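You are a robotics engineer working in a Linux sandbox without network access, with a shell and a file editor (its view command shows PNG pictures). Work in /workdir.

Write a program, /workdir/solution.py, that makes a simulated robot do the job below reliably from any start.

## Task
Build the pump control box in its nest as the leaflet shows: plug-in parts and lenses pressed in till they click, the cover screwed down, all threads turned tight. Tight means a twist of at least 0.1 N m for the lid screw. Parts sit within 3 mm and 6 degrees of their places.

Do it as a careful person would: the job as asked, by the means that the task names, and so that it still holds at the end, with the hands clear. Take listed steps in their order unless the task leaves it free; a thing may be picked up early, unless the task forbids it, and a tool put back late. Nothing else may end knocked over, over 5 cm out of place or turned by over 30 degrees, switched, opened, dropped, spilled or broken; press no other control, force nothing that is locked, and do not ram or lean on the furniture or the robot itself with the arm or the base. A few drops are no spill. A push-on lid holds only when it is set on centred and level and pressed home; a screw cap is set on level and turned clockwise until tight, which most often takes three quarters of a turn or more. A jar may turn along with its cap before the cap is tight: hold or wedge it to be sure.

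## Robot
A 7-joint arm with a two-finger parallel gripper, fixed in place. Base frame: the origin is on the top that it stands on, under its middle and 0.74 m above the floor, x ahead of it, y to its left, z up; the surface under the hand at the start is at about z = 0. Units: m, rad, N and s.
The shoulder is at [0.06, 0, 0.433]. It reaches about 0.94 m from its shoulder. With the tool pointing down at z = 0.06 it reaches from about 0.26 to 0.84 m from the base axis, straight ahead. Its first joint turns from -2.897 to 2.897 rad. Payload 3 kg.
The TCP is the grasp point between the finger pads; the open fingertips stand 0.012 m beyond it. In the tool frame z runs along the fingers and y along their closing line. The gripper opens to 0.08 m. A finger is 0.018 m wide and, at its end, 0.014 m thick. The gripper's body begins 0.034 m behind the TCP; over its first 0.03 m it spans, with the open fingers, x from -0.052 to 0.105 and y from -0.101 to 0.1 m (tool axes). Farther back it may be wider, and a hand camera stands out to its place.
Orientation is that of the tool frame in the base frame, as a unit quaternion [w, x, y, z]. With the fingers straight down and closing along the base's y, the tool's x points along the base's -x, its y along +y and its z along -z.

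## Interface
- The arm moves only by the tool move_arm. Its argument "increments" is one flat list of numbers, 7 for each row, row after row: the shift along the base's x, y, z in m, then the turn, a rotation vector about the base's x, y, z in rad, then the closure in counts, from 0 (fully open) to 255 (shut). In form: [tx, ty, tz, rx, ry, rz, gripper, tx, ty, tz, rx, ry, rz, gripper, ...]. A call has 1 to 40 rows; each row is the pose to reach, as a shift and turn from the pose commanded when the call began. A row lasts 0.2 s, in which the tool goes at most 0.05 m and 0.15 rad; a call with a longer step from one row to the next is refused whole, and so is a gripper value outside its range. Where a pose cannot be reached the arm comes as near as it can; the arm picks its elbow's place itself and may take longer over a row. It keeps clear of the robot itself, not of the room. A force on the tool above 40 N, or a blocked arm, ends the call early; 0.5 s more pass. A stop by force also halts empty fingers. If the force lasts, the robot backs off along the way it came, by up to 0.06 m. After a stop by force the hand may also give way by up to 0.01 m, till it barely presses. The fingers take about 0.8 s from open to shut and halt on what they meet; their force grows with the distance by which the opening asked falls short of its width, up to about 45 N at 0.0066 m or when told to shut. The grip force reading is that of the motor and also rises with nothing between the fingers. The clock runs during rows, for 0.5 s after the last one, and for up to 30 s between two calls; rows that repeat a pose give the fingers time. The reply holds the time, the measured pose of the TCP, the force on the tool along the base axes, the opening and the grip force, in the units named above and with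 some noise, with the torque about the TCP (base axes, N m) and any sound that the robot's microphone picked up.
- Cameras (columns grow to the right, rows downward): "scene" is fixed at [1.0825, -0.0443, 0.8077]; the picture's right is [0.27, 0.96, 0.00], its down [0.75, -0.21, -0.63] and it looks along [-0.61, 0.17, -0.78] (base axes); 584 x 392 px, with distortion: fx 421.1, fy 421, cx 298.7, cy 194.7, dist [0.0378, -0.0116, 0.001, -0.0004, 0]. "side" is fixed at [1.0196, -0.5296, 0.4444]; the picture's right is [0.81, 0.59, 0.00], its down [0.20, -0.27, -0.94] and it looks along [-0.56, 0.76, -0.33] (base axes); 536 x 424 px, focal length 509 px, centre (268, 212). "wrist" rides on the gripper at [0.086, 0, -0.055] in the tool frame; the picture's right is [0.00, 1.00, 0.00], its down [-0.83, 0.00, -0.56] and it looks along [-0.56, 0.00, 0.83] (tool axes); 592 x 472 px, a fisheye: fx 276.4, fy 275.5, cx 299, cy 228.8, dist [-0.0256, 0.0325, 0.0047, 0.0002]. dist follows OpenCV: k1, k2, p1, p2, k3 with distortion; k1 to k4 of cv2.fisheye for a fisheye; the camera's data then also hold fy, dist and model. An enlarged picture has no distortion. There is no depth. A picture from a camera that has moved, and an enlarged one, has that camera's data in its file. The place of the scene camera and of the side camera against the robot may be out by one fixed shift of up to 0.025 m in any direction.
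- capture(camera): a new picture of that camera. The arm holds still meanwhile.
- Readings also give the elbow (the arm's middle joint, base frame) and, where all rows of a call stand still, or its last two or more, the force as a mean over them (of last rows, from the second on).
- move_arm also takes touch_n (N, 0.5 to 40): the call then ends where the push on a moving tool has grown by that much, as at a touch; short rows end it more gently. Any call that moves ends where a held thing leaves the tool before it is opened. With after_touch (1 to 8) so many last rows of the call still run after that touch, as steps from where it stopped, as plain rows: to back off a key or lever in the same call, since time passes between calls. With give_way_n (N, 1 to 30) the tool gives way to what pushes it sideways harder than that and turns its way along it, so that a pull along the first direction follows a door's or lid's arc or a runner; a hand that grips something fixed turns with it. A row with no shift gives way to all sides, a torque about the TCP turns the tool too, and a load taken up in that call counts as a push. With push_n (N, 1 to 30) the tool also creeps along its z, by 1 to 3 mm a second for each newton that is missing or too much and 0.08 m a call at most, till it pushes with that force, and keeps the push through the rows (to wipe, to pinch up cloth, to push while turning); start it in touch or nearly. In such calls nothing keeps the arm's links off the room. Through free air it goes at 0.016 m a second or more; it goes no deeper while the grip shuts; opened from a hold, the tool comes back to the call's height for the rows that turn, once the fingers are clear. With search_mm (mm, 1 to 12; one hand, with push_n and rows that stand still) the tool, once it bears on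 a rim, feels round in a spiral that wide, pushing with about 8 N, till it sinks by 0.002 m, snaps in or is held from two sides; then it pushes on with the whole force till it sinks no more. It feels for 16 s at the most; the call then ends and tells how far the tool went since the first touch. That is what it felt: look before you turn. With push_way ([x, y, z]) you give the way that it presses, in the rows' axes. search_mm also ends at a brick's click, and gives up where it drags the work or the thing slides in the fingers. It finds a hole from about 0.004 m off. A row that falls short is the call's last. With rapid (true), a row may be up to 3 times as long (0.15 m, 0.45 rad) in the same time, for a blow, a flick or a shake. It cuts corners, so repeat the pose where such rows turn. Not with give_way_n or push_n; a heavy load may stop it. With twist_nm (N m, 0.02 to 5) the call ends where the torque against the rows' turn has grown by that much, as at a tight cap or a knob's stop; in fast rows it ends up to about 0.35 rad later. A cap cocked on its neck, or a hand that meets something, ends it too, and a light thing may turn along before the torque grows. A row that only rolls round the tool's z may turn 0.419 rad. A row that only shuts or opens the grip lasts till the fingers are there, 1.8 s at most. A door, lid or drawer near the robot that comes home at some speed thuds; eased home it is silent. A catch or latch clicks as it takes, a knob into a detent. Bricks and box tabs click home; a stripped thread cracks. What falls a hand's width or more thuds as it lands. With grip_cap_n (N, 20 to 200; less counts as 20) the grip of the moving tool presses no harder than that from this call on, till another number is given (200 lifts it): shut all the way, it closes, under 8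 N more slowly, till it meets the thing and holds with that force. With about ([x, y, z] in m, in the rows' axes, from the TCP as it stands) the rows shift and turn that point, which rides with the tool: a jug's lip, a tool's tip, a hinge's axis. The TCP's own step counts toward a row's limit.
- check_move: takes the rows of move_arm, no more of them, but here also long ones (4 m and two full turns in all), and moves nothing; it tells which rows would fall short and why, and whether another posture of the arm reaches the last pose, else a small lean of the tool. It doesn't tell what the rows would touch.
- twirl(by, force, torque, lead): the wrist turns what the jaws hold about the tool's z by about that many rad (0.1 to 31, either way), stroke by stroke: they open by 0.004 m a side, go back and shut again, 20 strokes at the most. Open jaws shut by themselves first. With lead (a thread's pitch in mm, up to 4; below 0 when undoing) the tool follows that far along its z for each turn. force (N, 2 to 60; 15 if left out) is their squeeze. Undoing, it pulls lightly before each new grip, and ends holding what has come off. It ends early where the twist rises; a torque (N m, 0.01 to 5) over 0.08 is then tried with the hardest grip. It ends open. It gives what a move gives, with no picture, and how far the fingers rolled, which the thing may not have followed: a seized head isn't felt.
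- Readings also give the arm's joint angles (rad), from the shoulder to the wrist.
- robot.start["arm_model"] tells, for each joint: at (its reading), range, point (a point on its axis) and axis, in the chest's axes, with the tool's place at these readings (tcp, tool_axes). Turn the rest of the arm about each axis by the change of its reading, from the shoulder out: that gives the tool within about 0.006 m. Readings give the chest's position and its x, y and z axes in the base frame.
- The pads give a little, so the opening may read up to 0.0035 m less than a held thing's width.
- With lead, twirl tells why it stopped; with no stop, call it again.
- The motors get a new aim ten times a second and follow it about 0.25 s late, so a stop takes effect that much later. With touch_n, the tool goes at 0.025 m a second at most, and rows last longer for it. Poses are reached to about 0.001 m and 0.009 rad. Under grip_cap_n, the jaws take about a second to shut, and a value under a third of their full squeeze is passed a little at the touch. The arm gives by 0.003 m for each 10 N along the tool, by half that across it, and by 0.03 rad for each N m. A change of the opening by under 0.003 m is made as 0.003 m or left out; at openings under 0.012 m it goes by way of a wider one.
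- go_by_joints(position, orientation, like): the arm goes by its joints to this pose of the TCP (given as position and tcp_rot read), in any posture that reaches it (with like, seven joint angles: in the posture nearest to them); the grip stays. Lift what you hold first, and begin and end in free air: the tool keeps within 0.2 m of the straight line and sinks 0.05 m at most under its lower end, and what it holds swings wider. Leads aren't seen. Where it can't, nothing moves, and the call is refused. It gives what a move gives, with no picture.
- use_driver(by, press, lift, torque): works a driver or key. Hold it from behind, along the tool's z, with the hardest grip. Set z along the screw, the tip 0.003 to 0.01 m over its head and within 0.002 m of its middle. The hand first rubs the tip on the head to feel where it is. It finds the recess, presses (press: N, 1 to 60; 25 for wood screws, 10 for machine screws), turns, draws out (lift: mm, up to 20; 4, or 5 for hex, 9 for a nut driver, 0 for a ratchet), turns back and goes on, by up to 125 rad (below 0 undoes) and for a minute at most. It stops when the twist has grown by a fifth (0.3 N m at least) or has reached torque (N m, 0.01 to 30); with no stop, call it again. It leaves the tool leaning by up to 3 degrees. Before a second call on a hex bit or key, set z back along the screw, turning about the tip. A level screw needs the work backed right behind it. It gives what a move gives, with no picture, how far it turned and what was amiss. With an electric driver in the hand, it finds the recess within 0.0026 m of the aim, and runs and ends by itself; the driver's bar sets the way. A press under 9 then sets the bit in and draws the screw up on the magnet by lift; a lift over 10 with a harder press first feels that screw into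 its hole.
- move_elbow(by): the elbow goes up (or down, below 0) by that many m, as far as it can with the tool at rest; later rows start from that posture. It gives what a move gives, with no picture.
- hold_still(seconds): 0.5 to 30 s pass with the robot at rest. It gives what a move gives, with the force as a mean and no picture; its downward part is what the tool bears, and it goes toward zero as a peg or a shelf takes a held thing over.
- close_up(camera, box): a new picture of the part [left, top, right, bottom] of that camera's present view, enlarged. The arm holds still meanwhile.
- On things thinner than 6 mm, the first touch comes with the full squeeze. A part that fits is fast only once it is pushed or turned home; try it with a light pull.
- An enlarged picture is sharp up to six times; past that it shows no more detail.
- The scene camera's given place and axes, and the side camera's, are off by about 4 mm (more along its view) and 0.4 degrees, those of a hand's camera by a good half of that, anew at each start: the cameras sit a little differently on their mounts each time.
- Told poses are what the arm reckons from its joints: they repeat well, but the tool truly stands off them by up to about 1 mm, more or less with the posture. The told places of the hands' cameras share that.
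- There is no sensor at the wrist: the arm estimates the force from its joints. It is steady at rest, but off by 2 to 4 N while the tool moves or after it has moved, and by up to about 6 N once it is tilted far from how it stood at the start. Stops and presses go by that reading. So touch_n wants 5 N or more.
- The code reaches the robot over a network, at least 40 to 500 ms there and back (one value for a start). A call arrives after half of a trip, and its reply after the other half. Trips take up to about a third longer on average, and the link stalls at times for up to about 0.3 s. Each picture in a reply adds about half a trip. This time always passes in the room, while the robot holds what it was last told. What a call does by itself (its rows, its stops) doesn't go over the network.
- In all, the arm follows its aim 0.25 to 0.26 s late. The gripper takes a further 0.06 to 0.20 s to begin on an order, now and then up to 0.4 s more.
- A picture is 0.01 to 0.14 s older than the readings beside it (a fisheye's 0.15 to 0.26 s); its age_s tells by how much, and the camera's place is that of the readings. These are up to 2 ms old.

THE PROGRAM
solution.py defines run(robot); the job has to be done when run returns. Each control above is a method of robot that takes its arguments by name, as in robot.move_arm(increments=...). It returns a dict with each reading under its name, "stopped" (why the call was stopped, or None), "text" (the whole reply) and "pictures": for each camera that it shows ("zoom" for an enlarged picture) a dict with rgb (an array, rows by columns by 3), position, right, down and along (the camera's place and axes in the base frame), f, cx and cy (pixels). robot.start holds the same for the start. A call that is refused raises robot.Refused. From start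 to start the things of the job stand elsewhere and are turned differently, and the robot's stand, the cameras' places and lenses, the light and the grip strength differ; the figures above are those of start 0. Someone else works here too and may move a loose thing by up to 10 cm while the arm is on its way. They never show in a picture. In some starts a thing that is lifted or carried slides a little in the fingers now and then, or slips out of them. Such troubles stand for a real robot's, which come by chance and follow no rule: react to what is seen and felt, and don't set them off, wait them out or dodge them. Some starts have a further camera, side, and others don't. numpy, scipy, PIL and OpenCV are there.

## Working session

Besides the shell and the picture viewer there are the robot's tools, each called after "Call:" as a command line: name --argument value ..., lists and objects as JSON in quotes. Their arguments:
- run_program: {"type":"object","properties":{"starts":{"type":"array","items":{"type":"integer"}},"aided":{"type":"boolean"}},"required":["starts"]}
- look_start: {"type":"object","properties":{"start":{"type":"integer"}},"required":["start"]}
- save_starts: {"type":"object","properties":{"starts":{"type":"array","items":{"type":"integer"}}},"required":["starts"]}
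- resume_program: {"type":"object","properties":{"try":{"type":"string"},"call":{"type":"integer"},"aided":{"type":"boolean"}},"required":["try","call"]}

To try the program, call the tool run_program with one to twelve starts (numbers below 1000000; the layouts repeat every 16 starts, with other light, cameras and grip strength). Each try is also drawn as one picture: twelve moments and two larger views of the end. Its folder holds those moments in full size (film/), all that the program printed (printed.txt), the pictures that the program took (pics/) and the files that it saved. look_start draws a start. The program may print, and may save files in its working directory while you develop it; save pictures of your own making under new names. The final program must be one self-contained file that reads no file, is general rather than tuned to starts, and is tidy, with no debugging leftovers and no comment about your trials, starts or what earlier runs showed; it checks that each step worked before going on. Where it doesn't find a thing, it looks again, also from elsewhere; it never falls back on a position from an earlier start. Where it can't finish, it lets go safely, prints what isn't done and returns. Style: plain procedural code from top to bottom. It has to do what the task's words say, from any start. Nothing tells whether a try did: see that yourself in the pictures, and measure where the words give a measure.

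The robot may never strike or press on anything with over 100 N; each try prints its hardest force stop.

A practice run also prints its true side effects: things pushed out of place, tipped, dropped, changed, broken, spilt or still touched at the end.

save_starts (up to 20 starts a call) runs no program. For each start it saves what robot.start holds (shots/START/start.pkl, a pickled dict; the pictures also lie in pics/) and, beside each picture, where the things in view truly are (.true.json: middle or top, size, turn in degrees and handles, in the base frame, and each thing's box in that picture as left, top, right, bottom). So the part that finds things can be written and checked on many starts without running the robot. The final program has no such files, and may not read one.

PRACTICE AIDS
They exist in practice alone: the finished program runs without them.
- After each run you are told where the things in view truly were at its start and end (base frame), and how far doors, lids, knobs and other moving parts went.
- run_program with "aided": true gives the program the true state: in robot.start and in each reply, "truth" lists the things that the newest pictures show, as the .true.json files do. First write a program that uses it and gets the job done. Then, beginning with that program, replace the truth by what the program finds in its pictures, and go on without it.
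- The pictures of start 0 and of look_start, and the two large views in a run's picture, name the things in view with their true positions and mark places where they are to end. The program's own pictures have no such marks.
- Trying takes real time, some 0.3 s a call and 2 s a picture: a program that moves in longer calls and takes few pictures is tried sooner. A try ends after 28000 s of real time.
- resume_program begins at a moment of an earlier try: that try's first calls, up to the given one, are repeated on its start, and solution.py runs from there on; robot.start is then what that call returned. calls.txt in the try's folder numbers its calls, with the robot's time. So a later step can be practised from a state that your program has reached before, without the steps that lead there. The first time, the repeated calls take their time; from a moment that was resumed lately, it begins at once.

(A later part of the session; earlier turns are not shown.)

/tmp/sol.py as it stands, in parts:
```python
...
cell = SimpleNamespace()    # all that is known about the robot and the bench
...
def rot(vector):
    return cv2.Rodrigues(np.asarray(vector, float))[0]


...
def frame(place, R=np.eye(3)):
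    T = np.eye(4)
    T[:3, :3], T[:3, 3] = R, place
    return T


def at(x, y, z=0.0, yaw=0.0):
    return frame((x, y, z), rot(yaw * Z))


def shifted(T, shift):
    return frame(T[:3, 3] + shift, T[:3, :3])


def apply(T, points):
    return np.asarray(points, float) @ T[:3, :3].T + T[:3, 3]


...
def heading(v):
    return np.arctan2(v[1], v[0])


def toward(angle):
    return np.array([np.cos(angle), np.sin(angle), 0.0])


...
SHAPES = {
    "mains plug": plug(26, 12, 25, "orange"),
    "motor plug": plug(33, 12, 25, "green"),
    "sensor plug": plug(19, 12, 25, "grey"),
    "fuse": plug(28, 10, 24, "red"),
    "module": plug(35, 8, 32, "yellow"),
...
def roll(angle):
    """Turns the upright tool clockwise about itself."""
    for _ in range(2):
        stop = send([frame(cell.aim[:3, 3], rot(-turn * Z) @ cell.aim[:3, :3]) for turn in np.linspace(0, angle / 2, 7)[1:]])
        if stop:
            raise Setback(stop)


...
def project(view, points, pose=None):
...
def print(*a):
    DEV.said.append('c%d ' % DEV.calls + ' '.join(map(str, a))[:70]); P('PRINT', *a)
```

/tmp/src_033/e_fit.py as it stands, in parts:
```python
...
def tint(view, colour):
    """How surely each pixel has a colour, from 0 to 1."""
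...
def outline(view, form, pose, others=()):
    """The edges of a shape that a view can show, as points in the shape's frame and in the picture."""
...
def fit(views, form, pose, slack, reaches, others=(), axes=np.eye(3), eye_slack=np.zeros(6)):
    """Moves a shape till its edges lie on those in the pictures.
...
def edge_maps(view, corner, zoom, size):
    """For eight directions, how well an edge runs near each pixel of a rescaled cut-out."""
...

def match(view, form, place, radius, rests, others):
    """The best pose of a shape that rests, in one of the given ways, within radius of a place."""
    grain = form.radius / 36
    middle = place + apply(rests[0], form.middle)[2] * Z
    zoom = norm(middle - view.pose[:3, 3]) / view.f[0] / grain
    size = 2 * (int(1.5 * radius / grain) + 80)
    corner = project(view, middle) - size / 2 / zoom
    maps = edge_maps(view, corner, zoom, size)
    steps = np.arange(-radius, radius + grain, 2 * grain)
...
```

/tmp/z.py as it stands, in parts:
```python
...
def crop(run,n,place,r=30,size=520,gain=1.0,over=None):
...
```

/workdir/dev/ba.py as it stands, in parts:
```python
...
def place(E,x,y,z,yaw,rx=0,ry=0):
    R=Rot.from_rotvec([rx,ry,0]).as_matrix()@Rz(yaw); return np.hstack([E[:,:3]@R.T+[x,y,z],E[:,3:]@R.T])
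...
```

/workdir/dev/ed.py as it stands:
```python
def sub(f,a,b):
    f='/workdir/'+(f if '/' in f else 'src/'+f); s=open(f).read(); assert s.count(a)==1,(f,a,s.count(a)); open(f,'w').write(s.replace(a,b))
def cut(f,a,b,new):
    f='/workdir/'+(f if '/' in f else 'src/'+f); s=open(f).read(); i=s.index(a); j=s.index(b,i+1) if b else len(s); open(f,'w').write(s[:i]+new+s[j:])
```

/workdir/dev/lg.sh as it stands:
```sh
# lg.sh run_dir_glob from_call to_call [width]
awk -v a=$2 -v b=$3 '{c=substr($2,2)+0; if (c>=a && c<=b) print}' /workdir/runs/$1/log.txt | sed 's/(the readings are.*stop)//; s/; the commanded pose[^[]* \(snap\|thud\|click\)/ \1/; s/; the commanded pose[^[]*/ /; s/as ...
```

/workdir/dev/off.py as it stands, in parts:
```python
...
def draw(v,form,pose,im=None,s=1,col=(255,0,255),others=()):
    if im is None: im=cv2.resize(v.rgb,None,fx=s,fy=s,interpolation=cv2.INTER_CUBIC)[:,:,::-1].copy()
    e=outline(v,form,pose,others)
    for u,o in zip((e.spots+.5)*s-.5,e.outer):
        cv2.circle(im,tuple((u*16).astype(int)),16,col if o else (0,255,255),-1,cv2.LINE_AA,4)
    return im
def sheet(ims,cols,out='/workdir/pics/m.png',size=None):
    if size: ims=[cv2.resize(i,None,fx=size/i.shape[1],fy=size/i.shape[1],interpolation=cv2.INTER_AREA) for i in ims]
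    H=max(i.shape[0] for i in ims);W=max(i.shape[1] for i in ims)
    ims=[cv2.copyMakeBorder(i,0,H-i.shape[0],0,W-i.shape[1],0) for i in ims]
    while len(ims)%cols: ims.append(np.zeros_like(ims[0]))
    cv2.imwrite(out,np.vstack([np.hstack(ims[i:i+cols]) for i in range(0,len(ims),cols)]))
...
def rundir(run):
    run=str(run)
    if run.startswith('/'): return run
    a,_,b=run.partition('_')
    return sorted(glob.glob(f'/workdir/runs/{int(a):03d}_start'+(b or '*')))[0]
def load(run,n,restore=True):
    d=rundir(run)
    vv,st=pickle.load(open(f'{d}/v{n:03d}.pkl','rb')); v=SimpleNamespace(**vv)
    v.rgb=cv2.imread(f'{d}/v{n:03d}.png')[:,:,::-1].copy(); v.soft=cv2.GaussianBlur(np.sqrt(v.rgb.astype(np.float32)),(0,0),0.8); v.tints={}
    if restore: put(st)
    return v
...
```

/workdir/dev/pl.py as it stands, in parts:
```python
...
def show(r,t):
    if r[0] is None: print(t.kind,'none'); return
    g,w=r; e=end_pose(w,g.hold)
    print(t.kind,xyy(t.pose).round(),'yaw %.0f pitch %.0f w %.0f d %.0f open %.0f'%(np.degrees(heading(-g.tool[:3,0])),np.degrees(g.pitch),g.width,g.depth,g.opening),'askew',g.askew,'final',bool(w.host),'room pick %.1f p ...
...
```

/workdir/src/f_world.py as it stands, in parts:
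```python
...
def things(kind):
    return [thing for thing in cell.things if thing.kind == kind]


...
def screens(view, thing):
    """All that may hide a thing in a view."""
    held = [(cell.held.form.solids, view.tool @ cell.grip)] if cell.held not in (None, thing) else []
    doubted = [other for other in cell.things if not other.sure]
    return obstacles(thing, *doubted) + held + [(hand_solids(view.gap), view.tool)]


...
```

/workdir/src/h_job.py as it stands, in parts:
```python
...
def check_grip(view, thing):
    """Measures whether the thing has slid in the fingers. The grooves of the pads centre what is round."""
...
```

```bash
cd /workdir; cat dev/z.py; grep "^c32[4-9] \|^c33[0-9] \|^c34[0-2] " runs/038_start38/trace.txt | cut -c1-125; cat > /tmp/t.py <<'E'
exec(open('/workdir/dev/off.py').read())
v=load('38_38',328); t=cell.held
a=v.rgb[:,:,::-1].copy()
b=draw(v,t.form,v.tool@cell.grip)
check_grip(v,t)
c=draw(v,t.form,v.tool@cell.grip)
v2=load('38_38',245); t=cell.held
d=draw(v2,t.form,v2.tool@cell.grip)
sheet([a,b,c,d],2)
E
python3 /tmp/t.py
```

```text
exec(open('/workdir/dev/off.py').read())
def crop(run,n,place,r=30,size=520,gain=1.0,over=None):
    v=load(run,n); c=project(v,place); h=r*v.f[0]/norm(place-v.pose[:3,3]); s=size/2/h
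    M=np.c_[s*np.eye(2),size/2-s*c]
    im=cv2.warpAffine((255*np.clip(gain*(v.rgb/255.)**0.6,0,1)).astype(np.uint8)[:,:,::-1].copy(),M,(size,size),flags=cv2.INTER_CUBIC)
    for form,pose in (over or []):
        e=outline(v,form,pose)
        for u in e.spots: cv2.circle(im,tuple(((u@M[:,:2].T+M[:,2])*16).astype(int)),16,(255,0,255),-1,cv2.LINE_AA,4)
    return label(im,'v%d'%n)
c324 587.6 take/move [803.1 123.6  75.9] roll 2.38 lean [-15.8 -23.1] gap 9.2 F [ 0.8 -1.8 -0.8] q [0.48, 1.12, -0.36, 1.45, 
c325 592.7 travel/move [416.5 267.2 104.5] roll -0.64 lean [-0.1 28. ] gap 9.2 F [ 0.5 -2.5  1.2] q [0.99, 0.61, -0.4, 2.2, 0
c326 593.7 travel/move [415.8 267.8 104.5] roll -0.64 lean [-0.1 27.9] gap 9.2 F [ 1.  -2.7  0.9] q [1.0, 0.61, -0.4, 2.2, 0.
c327 594.8 travel/raise_elbow [415.7 268.1 104.6] roll -0.65 lean [-0.1 27.9] gap 9.2 F [-0.7 -1.   0. ] q [0.85, 0.58, -0.26
c328 595.9 enlarge/steady [415.6 268.  104.5] roll -0.65 lean [-0.1 27.9] gap 9.2 F [-0.6 -1.1 -0.1] q [0.85, 0.58, -0.26, 2.
c329 595.9 view_for/enlarge [415.6 268.  104.5] roll -0.65 lean [-0.1 27.9] gap 9.2 F [-0.6 -1.1 -0.1] q [] 
c330 598.4 settle/move [418.9 268.3  55.1] roll -0.64 lean [ 0.3 36.4] gap 9.2 F [ 0.1  0.5 -0.2] q [0.76, 0.77, -0.21, 2.04,
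c331 600.8 feel_in/press [419.4 268.3  51.9] roll -0.64 lean [ 0.3 36.5] gap 9.2 F [ 0.6 -1.3  6.1] q [0.76, 0.78, -0.2, 2.03
c332 603.2 feel_in/press [419.5 268.3  51.5] roll -0.64 lean [ 0.3 36.4] gap 9.2 F [ 1.  -0.9  4.3] q [0.75, 0.78, -0.2, 2.03
c333 605.0 bear/bear [419.9 268.3  49.8] roll -0.64 lean [ 0.3 36.4] gap 9.2 F [ 0.7 -0.3  8.6] q [0.75, 0.78, -0.2, 2.02, 0.
c334 606.8 bear/bear [419.9 268.4  49.7] roll -0.64 lean [ 0.2 36.4] gap 9.2 F [-0.8 -2.3 21. ] q [0.75, 0.79, -0.2, 2.02, 0.
c335 608.4 bear/bear [420.  268.5  49.6] roll -0.64 lean [ 0.3 36.4] gap 9.2 F [-5.4 -3.  31.7] q [0.75, 0.79, -0.2, 2.02, 0.
c336 610.0 bear/bear [419.8 268.2  49.7] roll -0.64 lean [ 0.3 36.4] gap 9.2 F [1.4 0.2 3.2] q [0.75, 0.78, -0.2, 2.03, 0.57,
c337 611.4 build_in/recover [431.5 268.7  79.6] roll -0.62 lean [-0.  37.9] gap 9.5 F [-22.5  -2.1   5.9] q [0.74, 0.74, -0.2
c338 613.0 travel/move [440.5 258.3  83.4] roll -0.56 lean [-0.3 38.1] gap 9.2 F [ 0.2 -1.4 -0.1] q [0.72, 0.74, -0.22, 1.99,
c339 614.6 build_in/recover [464.7 258.6 115.1] roll -0.53 lean [-0.3 38.1] gap 9.2 F [ 0.8 -1.   1. ] q [0.7, 0.7, -0.24, 1.
c340 617.3 travel/move [613.5 118.4  76.3] roll -0.00 lean [-7.6 37.4] gap 9.2 F [ 1.3 -2.   1.7] q [0.46, 1.05, -0.33, 1.41,
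c341 618.9 set_aside/move [613.4 117.6  29.8] roll -0.00 lean [-7.6 37.4] gap 9.2 F [ 3.8 -0.1  1. ] q [0.44, 1.16, -0.3, 1.3
c342 620.9 recover/set_aside [614.8 118.1  22.1] roll -0.00 lean [-7.6 37.5] gap 9.2 F [1.3 0.2 4.2] q [0.43, 1.18, -0.3, 1.3
```

View /workdir/pics/m.png

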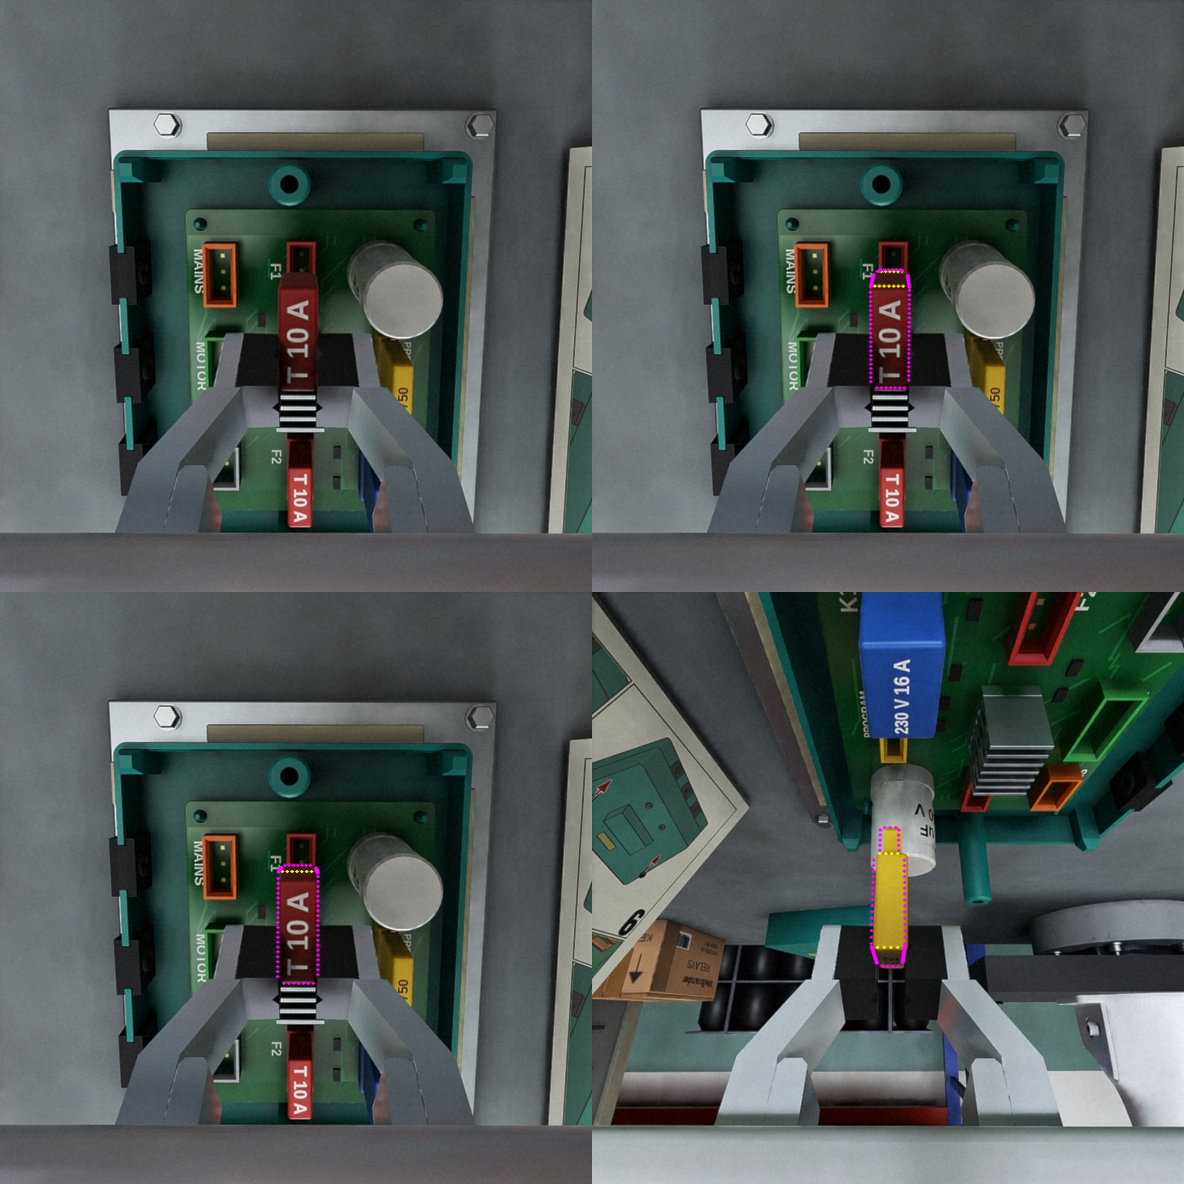

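```bash
cd /workdir; cat > dev/slides.py <<'E'
import re,glob,sys
for d in sorted(sum((glob.glob(f'/workdir/runs/{int(a):03d}_start*') for a in sys.argv[1:]),[])):
    kind=cg=grip=None; srch=''
    for l in open(d+'/log.txt'):
        if '====' in l: kind=l.split('====')[1].split('real')[0].strip()
        if 'choose_grip' in l and 'pitch' in l: grip=re.search(r'pitch \S+ w \S+ d \S+',l)[0]
        if 'check_grip' in l: cg=re.sub(r'\s+',' ',l.split('check_grip')[1]); srch=''
        if 'press 9' in l: srch='SEARCH'
        if 'feel_in proud' in l or 'does not go in' in l:
            p=float(l.split('proud')[1].split()[0]) if 'proud' in l else 99
            k,s=map(float,re.findall(r'(?:kept|slid) (\S+)',cg))
            if abs(p)>1.3 or srch or s>k+0.13 or k<0.58: print(d[-11:],kind,grip,cg,srch,p)
E
python3 dev/slides.py 33 38
```

```text
033_start17 cover pitch 0 w 37 d 13  v370 kept 0.62 slid 0.82 [-0.1 -0. -1.2] [0. 0.1 0. ]   1.3
033_start21 capacitor pitch 0 w 28 d 14  v197 kept 0.55 slid 0.66 [ 0. 0. -0.1] [-0. 0. 0.]   0.6
033_start21 cover pitch 0 w 37 d 13  v373 kept 0.46 slid 0.84 [ 0.3 -0.1 -1.5] [-0. 0.4 0. ]   1.3
033_start21 green lens pitch 0 w 17 d 9  v604 kept 0.61 slid 0.67 [ 0. -0. 0.1] [0. 0. 0.]  SEARCH -0.3
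033_start21 red lens pitch 0 w 17 d 9  v626 kept 0.58 slid 0.71 [ 0. -0. 0.3] [ 0. -0. 0.]  SEARCH -0.2
033_start29 board pitch 0 w 20 d 14  v160 kept 0.68 slid 0.87 [-0.6 0.3 -1.1] [ 0. -0. 0.]   0.6
033_start29 capacitor pitch 0 w 28 d 14  v215 kept 0.50 slid 0.62 [0. 0. 0.] [0. 0. 0.]   0.1
033_start29 cover pitch 0 w 37 d 13  v383 kept 0.44 slid 0.79 [-0.3 0.7 -1.2] [-0. 0.1 0. ]   1.4
033_start29 screw pitch 0 w 11 d 4  v411 kept 0.57 slid 0.59 [ 0. 0. -0.2] [ 0. -0. 0.]   -0.3
033_start29 green lens pitch 0 w 17 d 9  v603 kept 0.57 slid 0.65 [-0. -0.2 0.1] [-0. -0. 0.]   -0.2
038_start35 sensor plug pitch 0 w 12 d 10  v338 kept 0.46 slid 0.66 [-2.1 0.1 -0.3] [-0. -8.6 -0. ]   1.7
038_start35 cover pitch 0 w 37 d 13  v425 kept 0.52 slid 0.82 [-0.2 -0.4 -1.2] [0. 0.3 0. ]   1.7
038_start35 green lens pitch 0 w 17 d 9  v695 kept 0.60 slid 0.78 [ 2. 0.6 -1.5] [-0. 0.2 0. ]  SEARCH 1.5
038_start35 red lens pitch 0 w 17 d 9  v714 kept 0.57 slid 0.67 [0. 0.2 0.1] [-0. -0. 0.]   0.6
038_start38 relay pitch 0 w 17 d 14  v185 kept 0.71 slid 0.75 [ 0.4 -0. 0. ] [ 0. 0. -0.]  SEARCH 3.2
038_start38 module pitch -28 w 8 d 5  v245 kept 0.79 slid 0.89 [-0.1 0.3 0. ] [0. 0. 0.]   99
038_start38 fuse pitch 28 w 10 d 7  v328 kept 0.63 slid 0.82 [ 1.1 0. -4.4] [-0. -8.4 0. ]   99
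038_start39 motor plug pitch 0 w 12 d 10  v368 kept 0.79 slid 0.79 [-0.6 -0.3 -0. ] [-0. -0. 0.]  SEARCH 2.8
038_start39 cover pitch 0 w 37 d 13  v424 kept 0.52 slid 0.83 [ 0.3 -0.7 -1.4] [0. 0. 0.]   1.4
038_start39 green lens pitch 0 w 17 d 9  v674 kept 0.57 slid 0.78 [ 1.6 -0.8 -1.8] [-0. 0.1 -0. ]  SEARCH 1.2
038_start39 red lens pitch 0 w 17 d 9  v695 kept 0.47 slid 0.71 [ 2. -0.7 -1.2] [ 0. 0.1 -0. ]  SEARCH 0.8
038_start41 board pitch 10 w 20 d 14  v161 kept 0.53 slid 0.90 [-1.5 1.1 5.7] [ 0. -0.2 0. ]   -0.5
038_start41 capacitor pitch 0 w 28 d 14  v224 kept 0.51 slid 0.77 [-1. 1.2 -2.2] [-0. -8.2 0. ]   3.5
038_start41 module pitch 0 w 8 d 14  v257 kept 0.72 slid 0.82 [1.4 0.6 0. ] [-0. 0. 0.]  SEARCH 2.4
038_start41 sensor plug pitch 0 w 12 d 5  v330 kept 0.56 slid 0.69 [-0.2 0.5 0. ] [ 0. -0. 0.]   0.4
038_start42 fuse pitch 20 w 10 d 7  v300 kept 0.57 slid 0.70 [-1.2 0.4 -0. ] [0. 0. 0.]   0.6
038_start42 cover pitch 0 w 37 d 13  v388 kept 0.48 slid 0.83 [ 0.1 -0.7 -1.8] [-0. 0.1 0. ]   1.8
038_start42 screw pitch 0 w 11 d 4  v424 kept 0.49 slid 0.64 [0. 0. 0.] [0. 0. 0.]   0.7
038_start42 green lens pitch 0 w 17 d 9  v648 kept 0.65 slid 0.78 [ 0. 0.1 -0.1] [-0. 0. 0.]  SEARCH 0.5
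038_start42 red lens pitch 0 w 17 d 9  v670 kept 0.56 slid 0.67 [ 0. -0. -0.] [-0. 0. 0.]  SEARCH -0.6
038_start43 capacitor pitch 0 w 28 d 14  v203 kept 0.60 slid 0.74 [-0. -0. -0.2] [ 0. -0. -0.]   0.0
038_start43 cover pitch 0 w 37 d 13  v369 kept 0.59 slid 0.80 [-0.3 -0.7 -1.3] [ 0. 0.2 -0. ]   1.0
038_start43 screw pitch 0 w 11 d 4  v516 kept 0.52 slid 0.62 [-0. 0. -0.4] [ 0. 0. -0.]   -0.2
038_start43 green lens pitch 0 w 17 d 9  v629 kept 0.46 slid 0.73 [ 1.6 1.2 -1.4] [-0. 0. 0.]  SEARCH 0.6
038_start43 red lens pitch 0 w 17 d 9  v651 kept 0.48 slid 0.75 [ 2.1 1.4 -1.6] [-0. -0. 0.]  SEARCH 0.5
038_start44 fuse pitch 34 w 28 d 7  v284 kept 0.70 slid 0.84 [ 0.2 -0. -0. ] [-0. 0. -0.]   0.5
038_start44 cover pitch 0 w 37 d 13  v394 kept 0.52 slid 0.86 [ 0.2 -0.2 -1.8] [0. 0.5 0. ]   1.7
038_start44 green lens pitch 0 w 17 d 9  v647 kept 0.56 slid 0.80 [ 3.2 -0. -2.1] [-0. 0.1 -0. ]  SEARCH 1.5
038_start44 red lens pitch 0 w 17 d 9  v666 kept 0.71 slid 0.81 [ 0.1 -0. -0.2] [ 0. -0. 0.]  SEARCH -0.0
038_start46 capacitor pitch 0 w 28 d 14  v225 kept 0.52 slid 0.69 [-0.7 1.2 -2.3] [-0. -8.3 -0. ]   3.3
038_start46 fuse pitch -20 w 10 d 7  v281 kept 0.67 slid 0.81 [-0.1 -0.1 0. ] [-0. 0. -0.]   99
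038_start46 fuse pitch 34 w 10 d 5  v340 kept 0.68 slid 0.82 [-0.6 0.8 0. ] [-0. 0. -0.]   -0.6
038_start46 cover pitch 20 w 37 d 10  v431 kept 0.58 slid 0.79 [-0.4 0.1 -1.8] [ 0. -0.2 -0. ]   1.5
038_start46 green lens pitch 0 w 17 d 9  v777 kept 0.65 slid 0.79 [ 0.1 0. -0.2] [-0. -0. -0.]  SEARCH -0.1
038_start46 red lens pitch 0 w 17 d 9  v802 kept 0.64 slid 0.79 [ 1.7 0.3 -1. ] [-0. 0. -0.]  SEARCH 0.4
038_start47 grommet pitch 10 w 11 d 12  v66 kept 0.69 slid 0.71 [-0.2 0.3 0. ] [ 0. 0. -0.]   2.5
038_start47 sensor plug pitch 0 w 12 d 10  v310 kept 0.75 slid 0.89 [-0.8 -0.1 0. ] [-0. -0. 0.]   -0.6
038_start47 cover pitch -10 w 37 d 13  v382 kept 0.44 slid 0.85 [ 1.6 -0.3 3.7] [-0. 0.9 -0. ]   0.9
038_start47 screw pitch 0 w 11 d 4  v417 kept 0.67 slid 0.73 [ 0. 0. -1.] [0. 0. 0.]   2.1
038_start47 green lens pitch 0 w 17 d 9  v646 kept 0.70 slid 0.77 [ 0. 0.1 -0.4] [-0. -0. -0.]  SEARCH 0.4
038_start47 red lens pitch 0 w 17 d 9  v667 kept 0.67 slid 0.71 [ 0. 0. -0.] [ 0. -0. 0.]  SEARCH 0.2
```

```bash
cd /workdir; sh dev/lg.sh 038_start41 383 420 150 | head -30; grep "^c38[3-9] \|^c39[0-5] " runs/038_start41/trace.txt | cut -c1-175; ls runs/038_start41/film; grep -h "cover" runs/038_start41/log.txt | head -5 | cut -c1-200
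```

```text
c383 ==== cover real 922
c383 grip none 
c385 >> row 10: TOUCH [ -8.5 250.8 73.3] gap 40.3 [-1.8 1.8 2. ]
c385 PRINT cover: row 10: TOUCH 
c386 grip none 
c388 >> row 10: LIMIT at 40 N [ -8.8 251.1 73.5] gap 40.3 [-1.5 1.7 -0.2]
c388 PRINT cover: row 10: LIMIT at 40 N 
c389 grip none 
c392 >> row 7: LIMIT at 40 N [-11.1 268.6 63.2] gap 40.3 [-0.6 2.4 0. ]
c392 PRINT cover: row 7: LIMIT at 40 N 
c393 grip none 
c395 >> row 11: LIMIT at 47 N [-12.6 283.1 72.2] gap 40.3 [0. 3.3 0.5]
c395 PRINT cover: row 11: LIMIT at 47 N 
c396 grip none 
c398 >> row 11: LIMIT at 68 N [-13. 284.3 72.2] gap 40.3 [ 0.1 1.4 -0.8]
c398 PRINT cover: row 11: LIMIT at 68 N 
c399 grip none 
c401 >> row 10: LIMIT at 40 N [-12.7 283.5 72.2] gap 40.3 [-1.2 3.4 -0.4]
c401 PRINT cover: row 10: LIMIT at 40 N 
c402 grip none 
c404 >> row 11: LIMIT at 40 N [-12.9 284.8 72.3] gap 40.3 [-0.5 0.7 -0.3]
c404 PRINT cover: row 11: LIMIT at 40 N 
c405 grip none 
c407 >> row 11: LIMIT at 50 N [-12.6 282.9 72.4] gap 40.3 [-0.6 2.3 -1.5]
c407 PRINT cover: row 11: LIMIT at 50 N 
c408 grip none 
c410 >> row 11: TOUCH [-12.7 284.2 72.3] gap 40.3 [ 0.5 2. -2.1]
c410 PRINT cover: row 11: TOUCH 
c411 grip none 
c413 >> row 11: TOUCH [-12.9 284.4 72.4] gap 40.3 [0.7 3. 0. ]
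c383 675.0 let_go/move [404.1 234.4 103. ] roll -0.59 lean [ 0.2 -0.1] gap 23.2 F [ 0.   0.7 -1.8] q [0.67, 0.44, -0.04, 2.6, 0.18, 0.1, 0.44] 
c384 680.1 travel/move [-11.7 270.5 109.5] roll -0.12 lean [-28.5  -3.8] gap 40.3 F [-1.   2.1 -0.8] q [1.59, 0.33, 0.19, 2.71, -0.04, 0.61, 0.11] 
c385 682.7 shove_out/move [ -8.5 250.8  73.3] roll -0.13 lean [-28.5  -3.9] gap 40.3 F [-1.8  1.8  2. ] q [1.61, 0.45, 0.16, 2.73, -0.09, 0.47, 0.14] 
c386 684.0 build_in/recover [-11.1 269.9 108.3] roll -0.12 lean [-28.5  -3.8] gap 40.3 F [-1.3  1.7 -0.6] q [1.58, 0.34, 0.2, 2.71, -0.05, 0.6, 0.12] 
c387 686.4 travel/move [-11.4 269.9 110.1] roll -0.12 lean [-28.5  -3.9] gap 40.3 F [-1.   2.7 -1.6] q [1.57, 0.33, 0.2, 2.71, -0.05, 0.61, 0.12] 
c388 688.9 shove_out/move [ -8.8 251.1  73.5] roll -0.13 lean [-28.1  -4.1] gap 40.3 F [-1.5  1.7 -0.2] q [1.6, 0.45, 0.16, 2.73, -0.1, 0.47, 0.16] 
c389 690.3 build_in/recover [-11.3 269.3 108.2] roll -0.12 lean [-28.1  -4.1] gap 40.3 F [-1.6  1.7  1.4] q [1.57, 0.33, 0.2, 2.72, -0.06, 0.6, 0.13] 
c390 692.7 travel/move [-10.6 270.1 109.8] roll -0.12 lean [-28.2  -4.2] gap 40.3 F [-1.   1.8 -0.2] q [1.57, 0.33, 0.21, 2.72, -0.06, 0.6, 0.13] 
c391 695.6 shove_out/move [ -7.6 244.3  62. ] roll -0.13 lean [-28.2  -4.2] gap 40.3 F [-1.3  2.1 -0.5] q [1.6, 0.49, 0.16, 2.73, -0.13, 0.43, 0.18] 
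c392 697.4 shove_out/move [-11.1 268.6  63.2] roll -0.12 lean [-28.2  -4.2] gap 40.3 F [-0.6  2.4  0. ] q [1.59, 0.5, 0.16, 2.66, -0.13, 0.48, 0.17] 
c393 698.8 build_in/recover [-14.  287.   98.5] roll -0.12 lean [-28.2  -4.2] gap 40.3 F [-1.   1.7 -0.5] q [1.56, 0.39, 0.2, 2.65, -0.09, 0.6, 0.15] 
c394 701.3 travel/move [-14.2 295.1 114.3] roll -0.11 lean [-14.   -1.9] gap 40.3 F [-0.7  1.4 -1.7] q [1.57, 0.28, 0.19, 2.81, -0.13, 0.3, 0.18] 
c395 703.9 shove_out/move [-12.6 283.1  72.2] roll -0.11 lean [-14.   -1.9] gap 40.3 F [0.  3.3 0.5] q [1.65, 0.44, 0.1, 2.79, -0.21, 0.16, 0.24] 
00_0s.png
01_30s.png
02_53s.png
03_114s.png
04_146s.png
05_182s.png
06_240s.png
07_297s.png
08_367s.png
09_507s.png
10_628s.png
11_758s.png
  37 c21 scan v20 cover[-11 268   0   8] (1.1s)
 675 c383 ==== cover real 922
 683 c385 PRINT cover: stopped in row 10: the force on the tool changed by as much as was asked; the commanded pose now lies on the row's line, as far along as the tool got
 689 c388 PRINT cover: stopped in row 10: the force on the tool passed its limit at 40 N (the readings are from after the stop); the commanded pose is now the measured one
 697 c392 PRINT cover: stopped in row 7: the force on the tool passed its limit at 40 N (the readings are from after the stop); the commanded pose is now the measured one
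```

View /workdir/runs/038_start41/film.png

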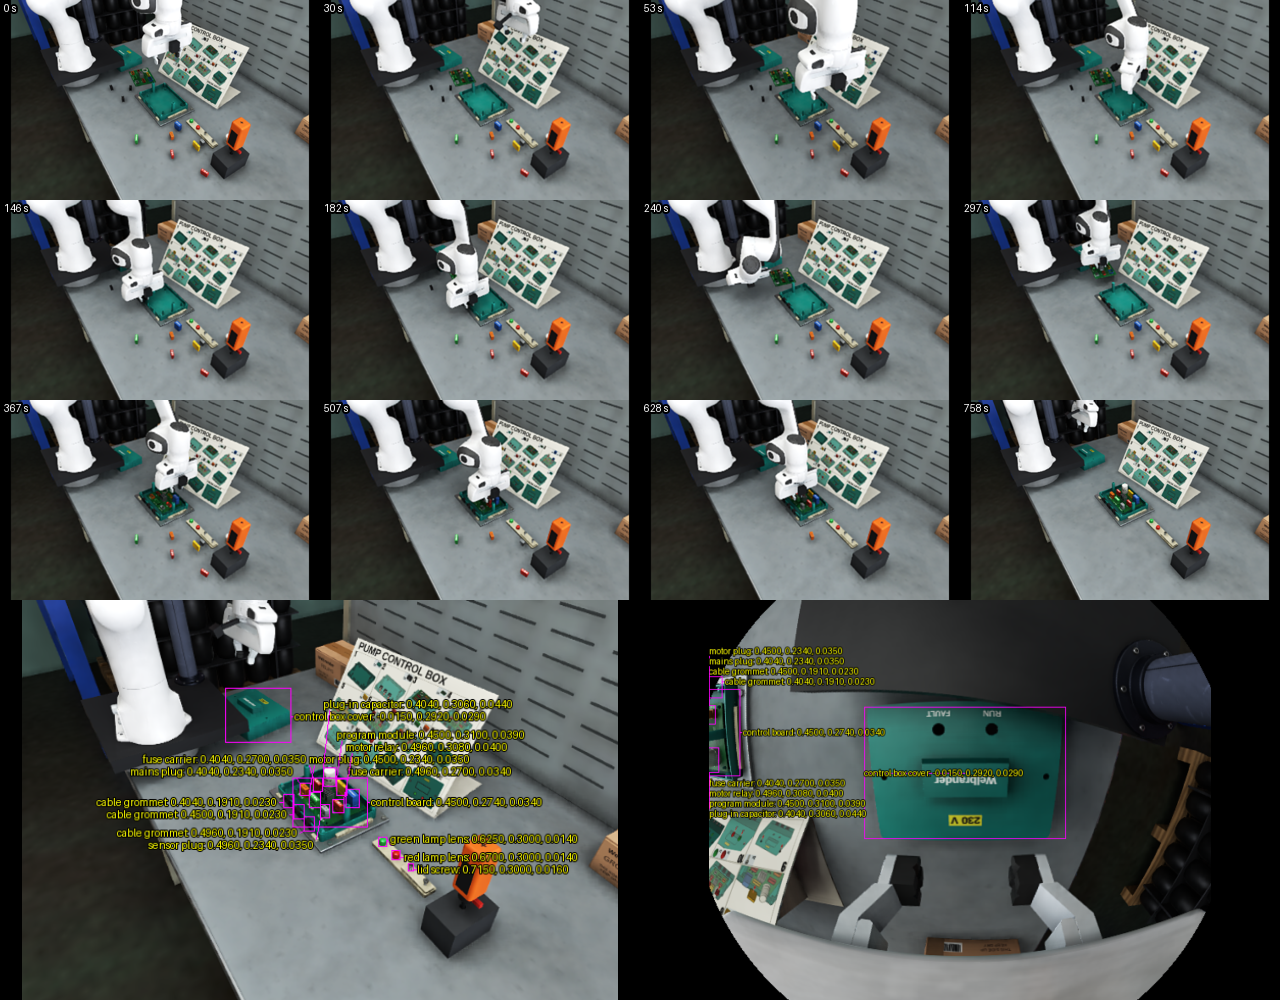

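```bash
cd /workdir; grep "^c7[4-9] \|^c8[0-3] " runs/038_start40/trace.txt | cut -c1-165; sh dev/lg.sh 038_start40 128 196 130;  sh dev/lg.sh 038_start36 57 90 130; sh dev/lg.sh 038_start34 168 186 130
```

```text
c74 158.8 settle/move [ 420.  -150.7   53.2] roll -0.39 lean [0.2 0.2] gap 10.4 F [-0.6  1.2  0.4] q [-0.37, 0.59, 0.03, 2.6, 0.29, -0.05, 0.16] 
c75 161.3 feel_in/press [ 420.3 -150.8   41.2] roll -0.39 lean [0.2 0.2] gap 10.4 F [-0.1  1.4  0.6] q [-0.38, 0.64, 0.04, 2.58, 0.29, -0.08, 0.15] 
c76 163.9 feel_in/press [ 419.9 -150.5   32. ] roll -0.39 lean [0.2 0.2] gap 10.4 F [-0.2  1.1  3.2] q [-0.38, 0.67, 0.05, 2.57, 0.29, -0.1, 0.15] 
c77 166.4 feel_in/press [ 420.1 -150.6   32. ] roll -0.39 lean [0.  0.1] gap 10.4 F [-1.1  1.6  6.6] q [-0.39, 0.67, 0.05, 2.57, 0.29, -0.1, 0.15] 
c78 167.9 bear/bear [ 420.1 -150.6   32. ] roll -0.39 lean [ 0.1 -0. ] gap 10.4 F [-2.8  2.1 12.8] q [-0.39, 0.67, 0.05, 2.57, 0.28, -0.1, 0.15] 
c79 169.2 bear/bear [ 420.2 -150.6   32. ] roll -0.39 lean [0.2 0.2] gap 10.4 F [-0.3  1.1  4.4] q [-0.39, 0.67, 0.05, 2.57, 0.29, -0.1, 0.15] 
c80 170.4 bear/bear [ 420.2 -150.6   32.1] roll -0.39 lean [0.2 0.2] gap 10.4 F [0.6 0.7 1. ] q [-0.38, 0.67, 0.04, 2.57, 0.29, -0.09, 0.15] 
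c81 171.5 let_go/set_fingers [ 420.2 -150.6   31.9] roll -0.39 lean [0.2 0.2] gap 18.9 F [1.2 1.2 0.2] q [-0.38, 0.67, 0.04, 2.57, 0.28, -0.1, 0.15] 
c82 173.7 let_go/move [ 420.1 -150.4   87.3] roll -0.39 lean [0.2 0.2] gap 22.6 F [-0.5  2.3  1.1] q [-0.32, 0.47, -0.01, 2.65, 0.29, 0.02, 0.17] 
c83 174.9 enlarge/steady [ 420.2 -150.4   87.2] roll -0.39 lean [0.2 0.2] gap 22.6 F [-0.4  2.3  1.1] q [-0.32, 0.47, -0.01, 2.65, 0.29, 0.02, 0.17] 
c128 see_in_seat v127 0.75 [-0.5 0.2 -0.2 -0. 0.1 -0. ] 
c128 ==== board real 370
c128 grip board at [363.8 73.2 -0. -52.4] yaw 128 pitch 0 w 20 d 14 open 32 
c131 grip board at [363.4 73.6 -0. -52.5] yaw 128 pitch 0 w 20 d 14 open 32 
c135 >> row 5: the held thing left the tool [360. 70.9 74.3] gap 0.0 [0.9 2.3 0.6]
c135 PRINT board: row 5: the held thing left the tool 
c140 scan v139 board[363 73 0 -53] (1.3s)
c140 grip board at [362.6 73. 0. -52.8] yaw 127 pitch 0 w 20 d 14 open 32 
c143 grip board at [362.3 72.8 0. -52.6] yaw 127 pitch 0 w 20 d 14 open 32 
c146 PRINT board: the fingers have not found it
c148 grip board at [362.3 72.8 0. -52.6] yaw -53 pitch 0 w 20 d 14 open 32 
c152 scan v151 MOVED board[417 139 0 -46] (1.5s)
c152 grip board at [417.4 138.6 0. -46.1] yaw -46 pitch 0 w 20 d 14 open 32 
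c155 grip board at [417. 138.7 0. -46. ] yaw -46 pitch 0 w 20 d 14 open 32 
c159 take gap 19.7 (2.4s)
c160 >> row 4: the held thing left the tool [417.5 126. 119.8] gap 0.0 [1. 1.1 0.1]
c160 PRINT board: row 4: the held thing left the tool 
c165 scan v164 board[413 137 0 -48] (1.5s)
c165 grip board at [413.2 137.4 0. -48.5] yaw -48 pitch 0 w 20 d 14 open 32 
c168 grip board at [413.5 136.9 0. -48.3] yaw -48 pitch 0 w 20 d 14 open 32 
c172 take gap 19.7 
c176 check_grip v175 kept 0.87 slid 0.90 [ 0. -0.3 -0. ] [-0. -0. -0.]
c176 fit line_up base v175 0.89/0.30 [-0.7 -0.6 0. 0. 0. -0. ]
c181 press 6 [ 508.5 -127.5 46.5] F [0.3 0.5 5.8] 
c183 bear 14 2 [ 508.6 -127.5 46.4] F [ 0. 1.8 14. ]
c185 feel_in proud -0.2 
c189 see_in_seat v188 0.80 [ 0.3 -0.5 -0.3 -0.1 -0. -0.3] 
c193 press 6 [ 507.9 -126.9 60.3] F [0.5 1.5 4.8] 
c194 bear 14 1 [ 508. -126.9 60.3] F [-2.1 2.4 13. ]
c196 tips 0.2 
c196 ==== relay real 486
c196 grip relay at [ 476.8 -292.8 0. 136. ] yaw -44 pitch 0 w 17 d 14 open 29 
c57 fit calibrate base v7 0.82/0.95 [ 0. 0.2 -0. 0. 0. -0.1]
c57 fit calibrate base v7 0.59/0.95 [-0. -0.2 0. 0. 0. -0.1]
c57 calibrate 7 base [449. 264.7 0. 0. ] eye [ 3. -0.8 1.3] [-0.11, -0.12, -0.01] mounts [ 86.3 0.5 -55.5 85.6 -0.9 -55.5 85. -0. 
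c57 ==== grommet real 257
c57 grip grommet at [381.4 137. 0. -7.3] yaw -7 pitch 0 w 11 d 12 open 23 
c60 scan v59 MOVED grommet[321 128 0 175] (1.8s)
c60 grip grommet at [320.7 127.8 0. 175.4] yaw -5 pitch 0 w 11 d 12 open 23 
c63 grip grommet at [320.7 127.9 0. 175.5] yaw -4 pitch 0 w 11 d 12 open 23 
c67 take gap 10.3 (2.5s)
c68 >> row 7: the held thing left the tool [402.9 190.5 87.3] gap 0.0 [-0.7 -1.4 0.3]
c84 PRINT grommet: it is not in its seat
c88 scan v87 (3.7s)
c168 tips 0.1 
c168 ==== relay real 457
c168 grip relay at [605.7 251.8 0. -10.1] yaw -10 pitch 0 w 17 d 14 open 29 
c171 grip relay at [606.6 251.6 0. -10.5] yaw -10 pitch 0 w 17 d 14 open 29 
c175 >> row 5: the held thing left the tool [606.4 251.4 77.7] gap 0.0 [ 1.4 -0.1 0.1]
c175 PRINT relay: row 5: the held thing left the tool 
c180 scan v179 relay[634 266 8 90] P1 (5.5s)
c180 grip none (59.5s)
c180 PRINT relay: there is no room to take it
c183 scan v182 relay[634 266 8 90] P1 (4.9s)
c183 grip none (52.9s)
c183 PRINT relay: there is no room to take it
c186 scan v185 relay[634 266 8 90] P1 (3.7s)
c186 grip none (46.0s)
c186 PRINT relay: there is no room to take it
```

```bash
cd /workdir; cat > /tmp/t.py <<'E'
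exec(open('/workdir/dev/z.py').read())
ims=[]
ims.append(crop('38_36',71,np.array([404,191,30.]),45,400)) if os.path.exists(rundir('38_36')+'/v071.png') else None
import glob
for run,lo,hi,pl in (('38_36',68,84,[404,191,30.]),('38_34',176,186,[640,268,10.]),('38_40',305,316,[562,-300,12.])):
    ns=sorted(n for n in (int(f[-7:-4]) for f in glob.glob(rundir(run)+'/v???.png')) if lo<=n<=hi)[:3]; print(ns)
    for n in ns: ims.append(crop(run,n,np.array(pl),50,400))
sheet(ims[-9:],3)
E
python3 /tmp/t.py
```

```text
[71, 74, 78]
[179, 182, 185]
[308, 311, 314]
```

View /workdir/pics/m.png

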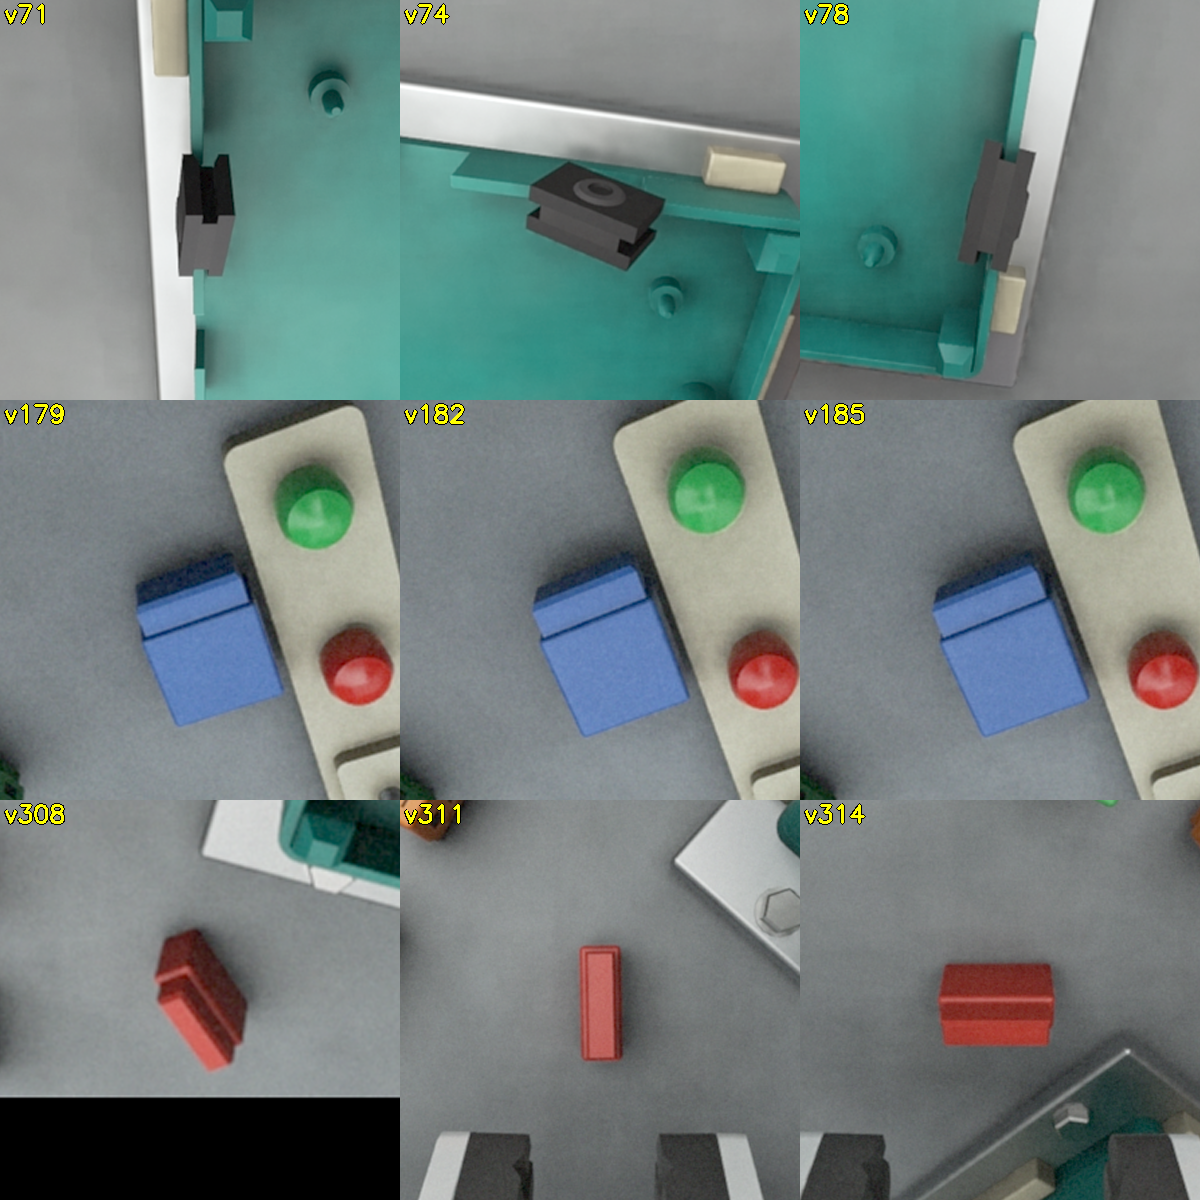

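```bash
cd /workdir; cp -r src /tmp/src_038; cat > /tmp/p.py <<'E'
exec(open('/workdir/dev/ed.py').read())
s=open('/workdir/src/e_fit.py').read()
i=s.index('def match(')
s=s[:i]+'''def rater(view, form, middle, radius, grain, others):
    """A function that rates, to about grain mm, how well a view shows a shape at a pose plus each of some shifts."""
    zoom = norm(middle - view.pose[:3, 3]) / view.f[0] / grain
    size = 2 * (int(1.5 * radius / grain) + 80)
    corner = project(view, middle) - size / 2 / zoom
    maps = edge_maps(view, corner, zoom, size)

    def rate(pose, shifts):
        edge = outline(view, form, pose, others[-1:])
        some = slice(None, None, 1 + len(edge.points) // 90)
        spots = project(view, apply(pose, edge.points[some]) + shifts[:, None])
        cells = np.clip((spots - corner) * zoom + 0.5, 0, size - 1).astype(int)
        way = np.round(heading(edge.across[some].T) * 8 / np.pi).astype(int) % 8
        score = maps[way, cells[..., 1], cells[..., 0]] @ edge.weight[some] * some.step
        for colour, points in form.signs:
            spots = project(view, apply(pose, points[::1 + len(points) // 40]) + shifts[:, None])
            cells = np.clip(spots + 0.5, 0, view.size - 1).astype(int)
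            score += 0.4 * tint(view, colour)[cells[..., 1], cells[..., 0]].mean(1)
        return score

    return rate


def merit(result):
    return result.support * min(result.shown, 0.7)


def match(view, form, place, radius, rests, others):
    """The best pose of a shape that rests, in one of the given ways, within radius of a place."""
    grain = form.radius / 36
    rate = rater(view, form, place + apply(rests[0], form.middle)[2] * Z, radius, grain, others)
    steps = np.arange(-radius, radius + grain, 2 * grain)
    shifts = np.array([(x, y, 0) for x in steps for y in steps if np.hypot(x, y) < radius + 2 * grain])
    found = []
    for rest in rests:
        poses = [at(*place, yaw) @ rest
                 for yaw in np.arange(0, (form.repeat if abs(rest[2, 2]) > 0.9 else 2 * np.pi) + 0.01, np.radians(5))]
        table = np.array([rate(pose, shifts) for pose in poses])
        scores = table.max(1)
        peaks = scores * (scores >= np.maximum(np.roll(scores, 1), np.roll(scores, -1)))
        found += [fit([view], form, shifted(poses[k], shifts[table[k].argmax()]), (9, 9, 0, 0, 0, 9),
                      grain * np.array([6, 4, 3, 2, 1, 1]), others) for k in np.argsort(-peaks)[:4]]
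    return max(found, key=merit)


def attitudes(form, most_tilt):
    """Evenly spread rotations of a shape that tilt it by no more than most_tilt."""
    spacing = 0.33 if form.repeat else 0.2
    return [rot(tilt * toward(way)) @ rot(spin * Z) for tilt in np.arange(0, most_tilt, spacing * 0.95)
            for way in np.linspace(0, 2 * np.pi, 1 + int(2 * np.pi * np.sin(tilt) / spacing), endpoint=False)
            for spin in np.arange(0, form.repeat + 0.01 - spacing / 2 * bool(form.repeat), spacing)]


def match_in_space(views, form, middle, most_tilt, others):
    """The best poses of a shape, tilted anyhow, whose middle is near a place that several views show."""
    grain, reach = form.radius / 16, form.radius / 2
    rates = [rater(view, form, middle, reach, grain, others) for view in views]
    shifts = np.array([shift for shift in itertools.product(np.linspace(-reach, reach, 9), repeat=3) if norm(shift) < 1.1 * reach])
    poses = [frame(middle - R @ form.middle, R) for R in attitudes(form, most_tilt)]
    table = np.array([sum(rate(pose, shifts) for rate in rates) for pose in poses])
    found = [fit(views, form, shifted(poses[k], shifts[table[k].argmax()]), (9,) * 6, grain * np.array([3, 2, 1.5, 1]), others)
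             for k in np.argsort(-table.max(1))[:14]]
    return [fit(views, form, result.pose, (9,) * 6, grain * np.array([1.5, 1, 0.7, 0.5, 0.5]), others)
            for result in sorted(found, key=merit)[-5:]]
'''
open('/workdir/src/e_fit.py','w').write(s)
E
python3 /tmp/p.py; cat > /tmp/t.py <<'E'
exec(open('/workdir/dev/z.py').read())
vs=[load('38_36',n) for n in (71,74,78,81) if os.path.exists(rundir('38_36')+'/v%03d.png'%n)]
t=[t for t in things('grommet') if not t.sure][0]
print(len(vs),len(attitudes(t.form,np.pi)),len(attitudes(SHAPES['capacitor'],np.pi)),len(attitudes(SHAPES['board'],0.7)))
t0=time.time()
rs=match_in_space(vs[:3],t.form,np.array([408,195,33.]),np.pi,screens(vs[0],t))
print(time.time()-t0)
for r in rs: print(round(r.support,2),round(r.shown,2),apply(r.pose,t.form.middle),r.pose[:3,2],r.pose[:3,0])
r=max(rs,key=merit)
sheet([crop('38_36',v.n,np.array([404,191,30.]),40,400,over=[(t.form,r.pose)]) for v in vs],3)
E
python3 /tmp/t.py
```

```text
3 1280 339 361
10.770871639251709
0.8 1.0 [404.64 191.7   36.9 ] [0.39 0.05 0.92] [-0.92  0.1   0.38]
0.8 1.0 [404.64 191.69  36.9 ] [0.39 0.05 0.92] [-0.92  0.1   0.38]
0.8 1.0 [404.64 191.7   36.9 ] [0.39 0.05 0.92] [-0.92  0.1   0.38]
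0.79 1.0 [404.64 191.69  36.9 ] [-0.39 -0.05 -0.92] [-0.92  0.1   0.38]
0.8 1.0 [404.65 191.69  36.9 ] [0.39 0.05 0.92] [-0.92  0.1   0.38]
```

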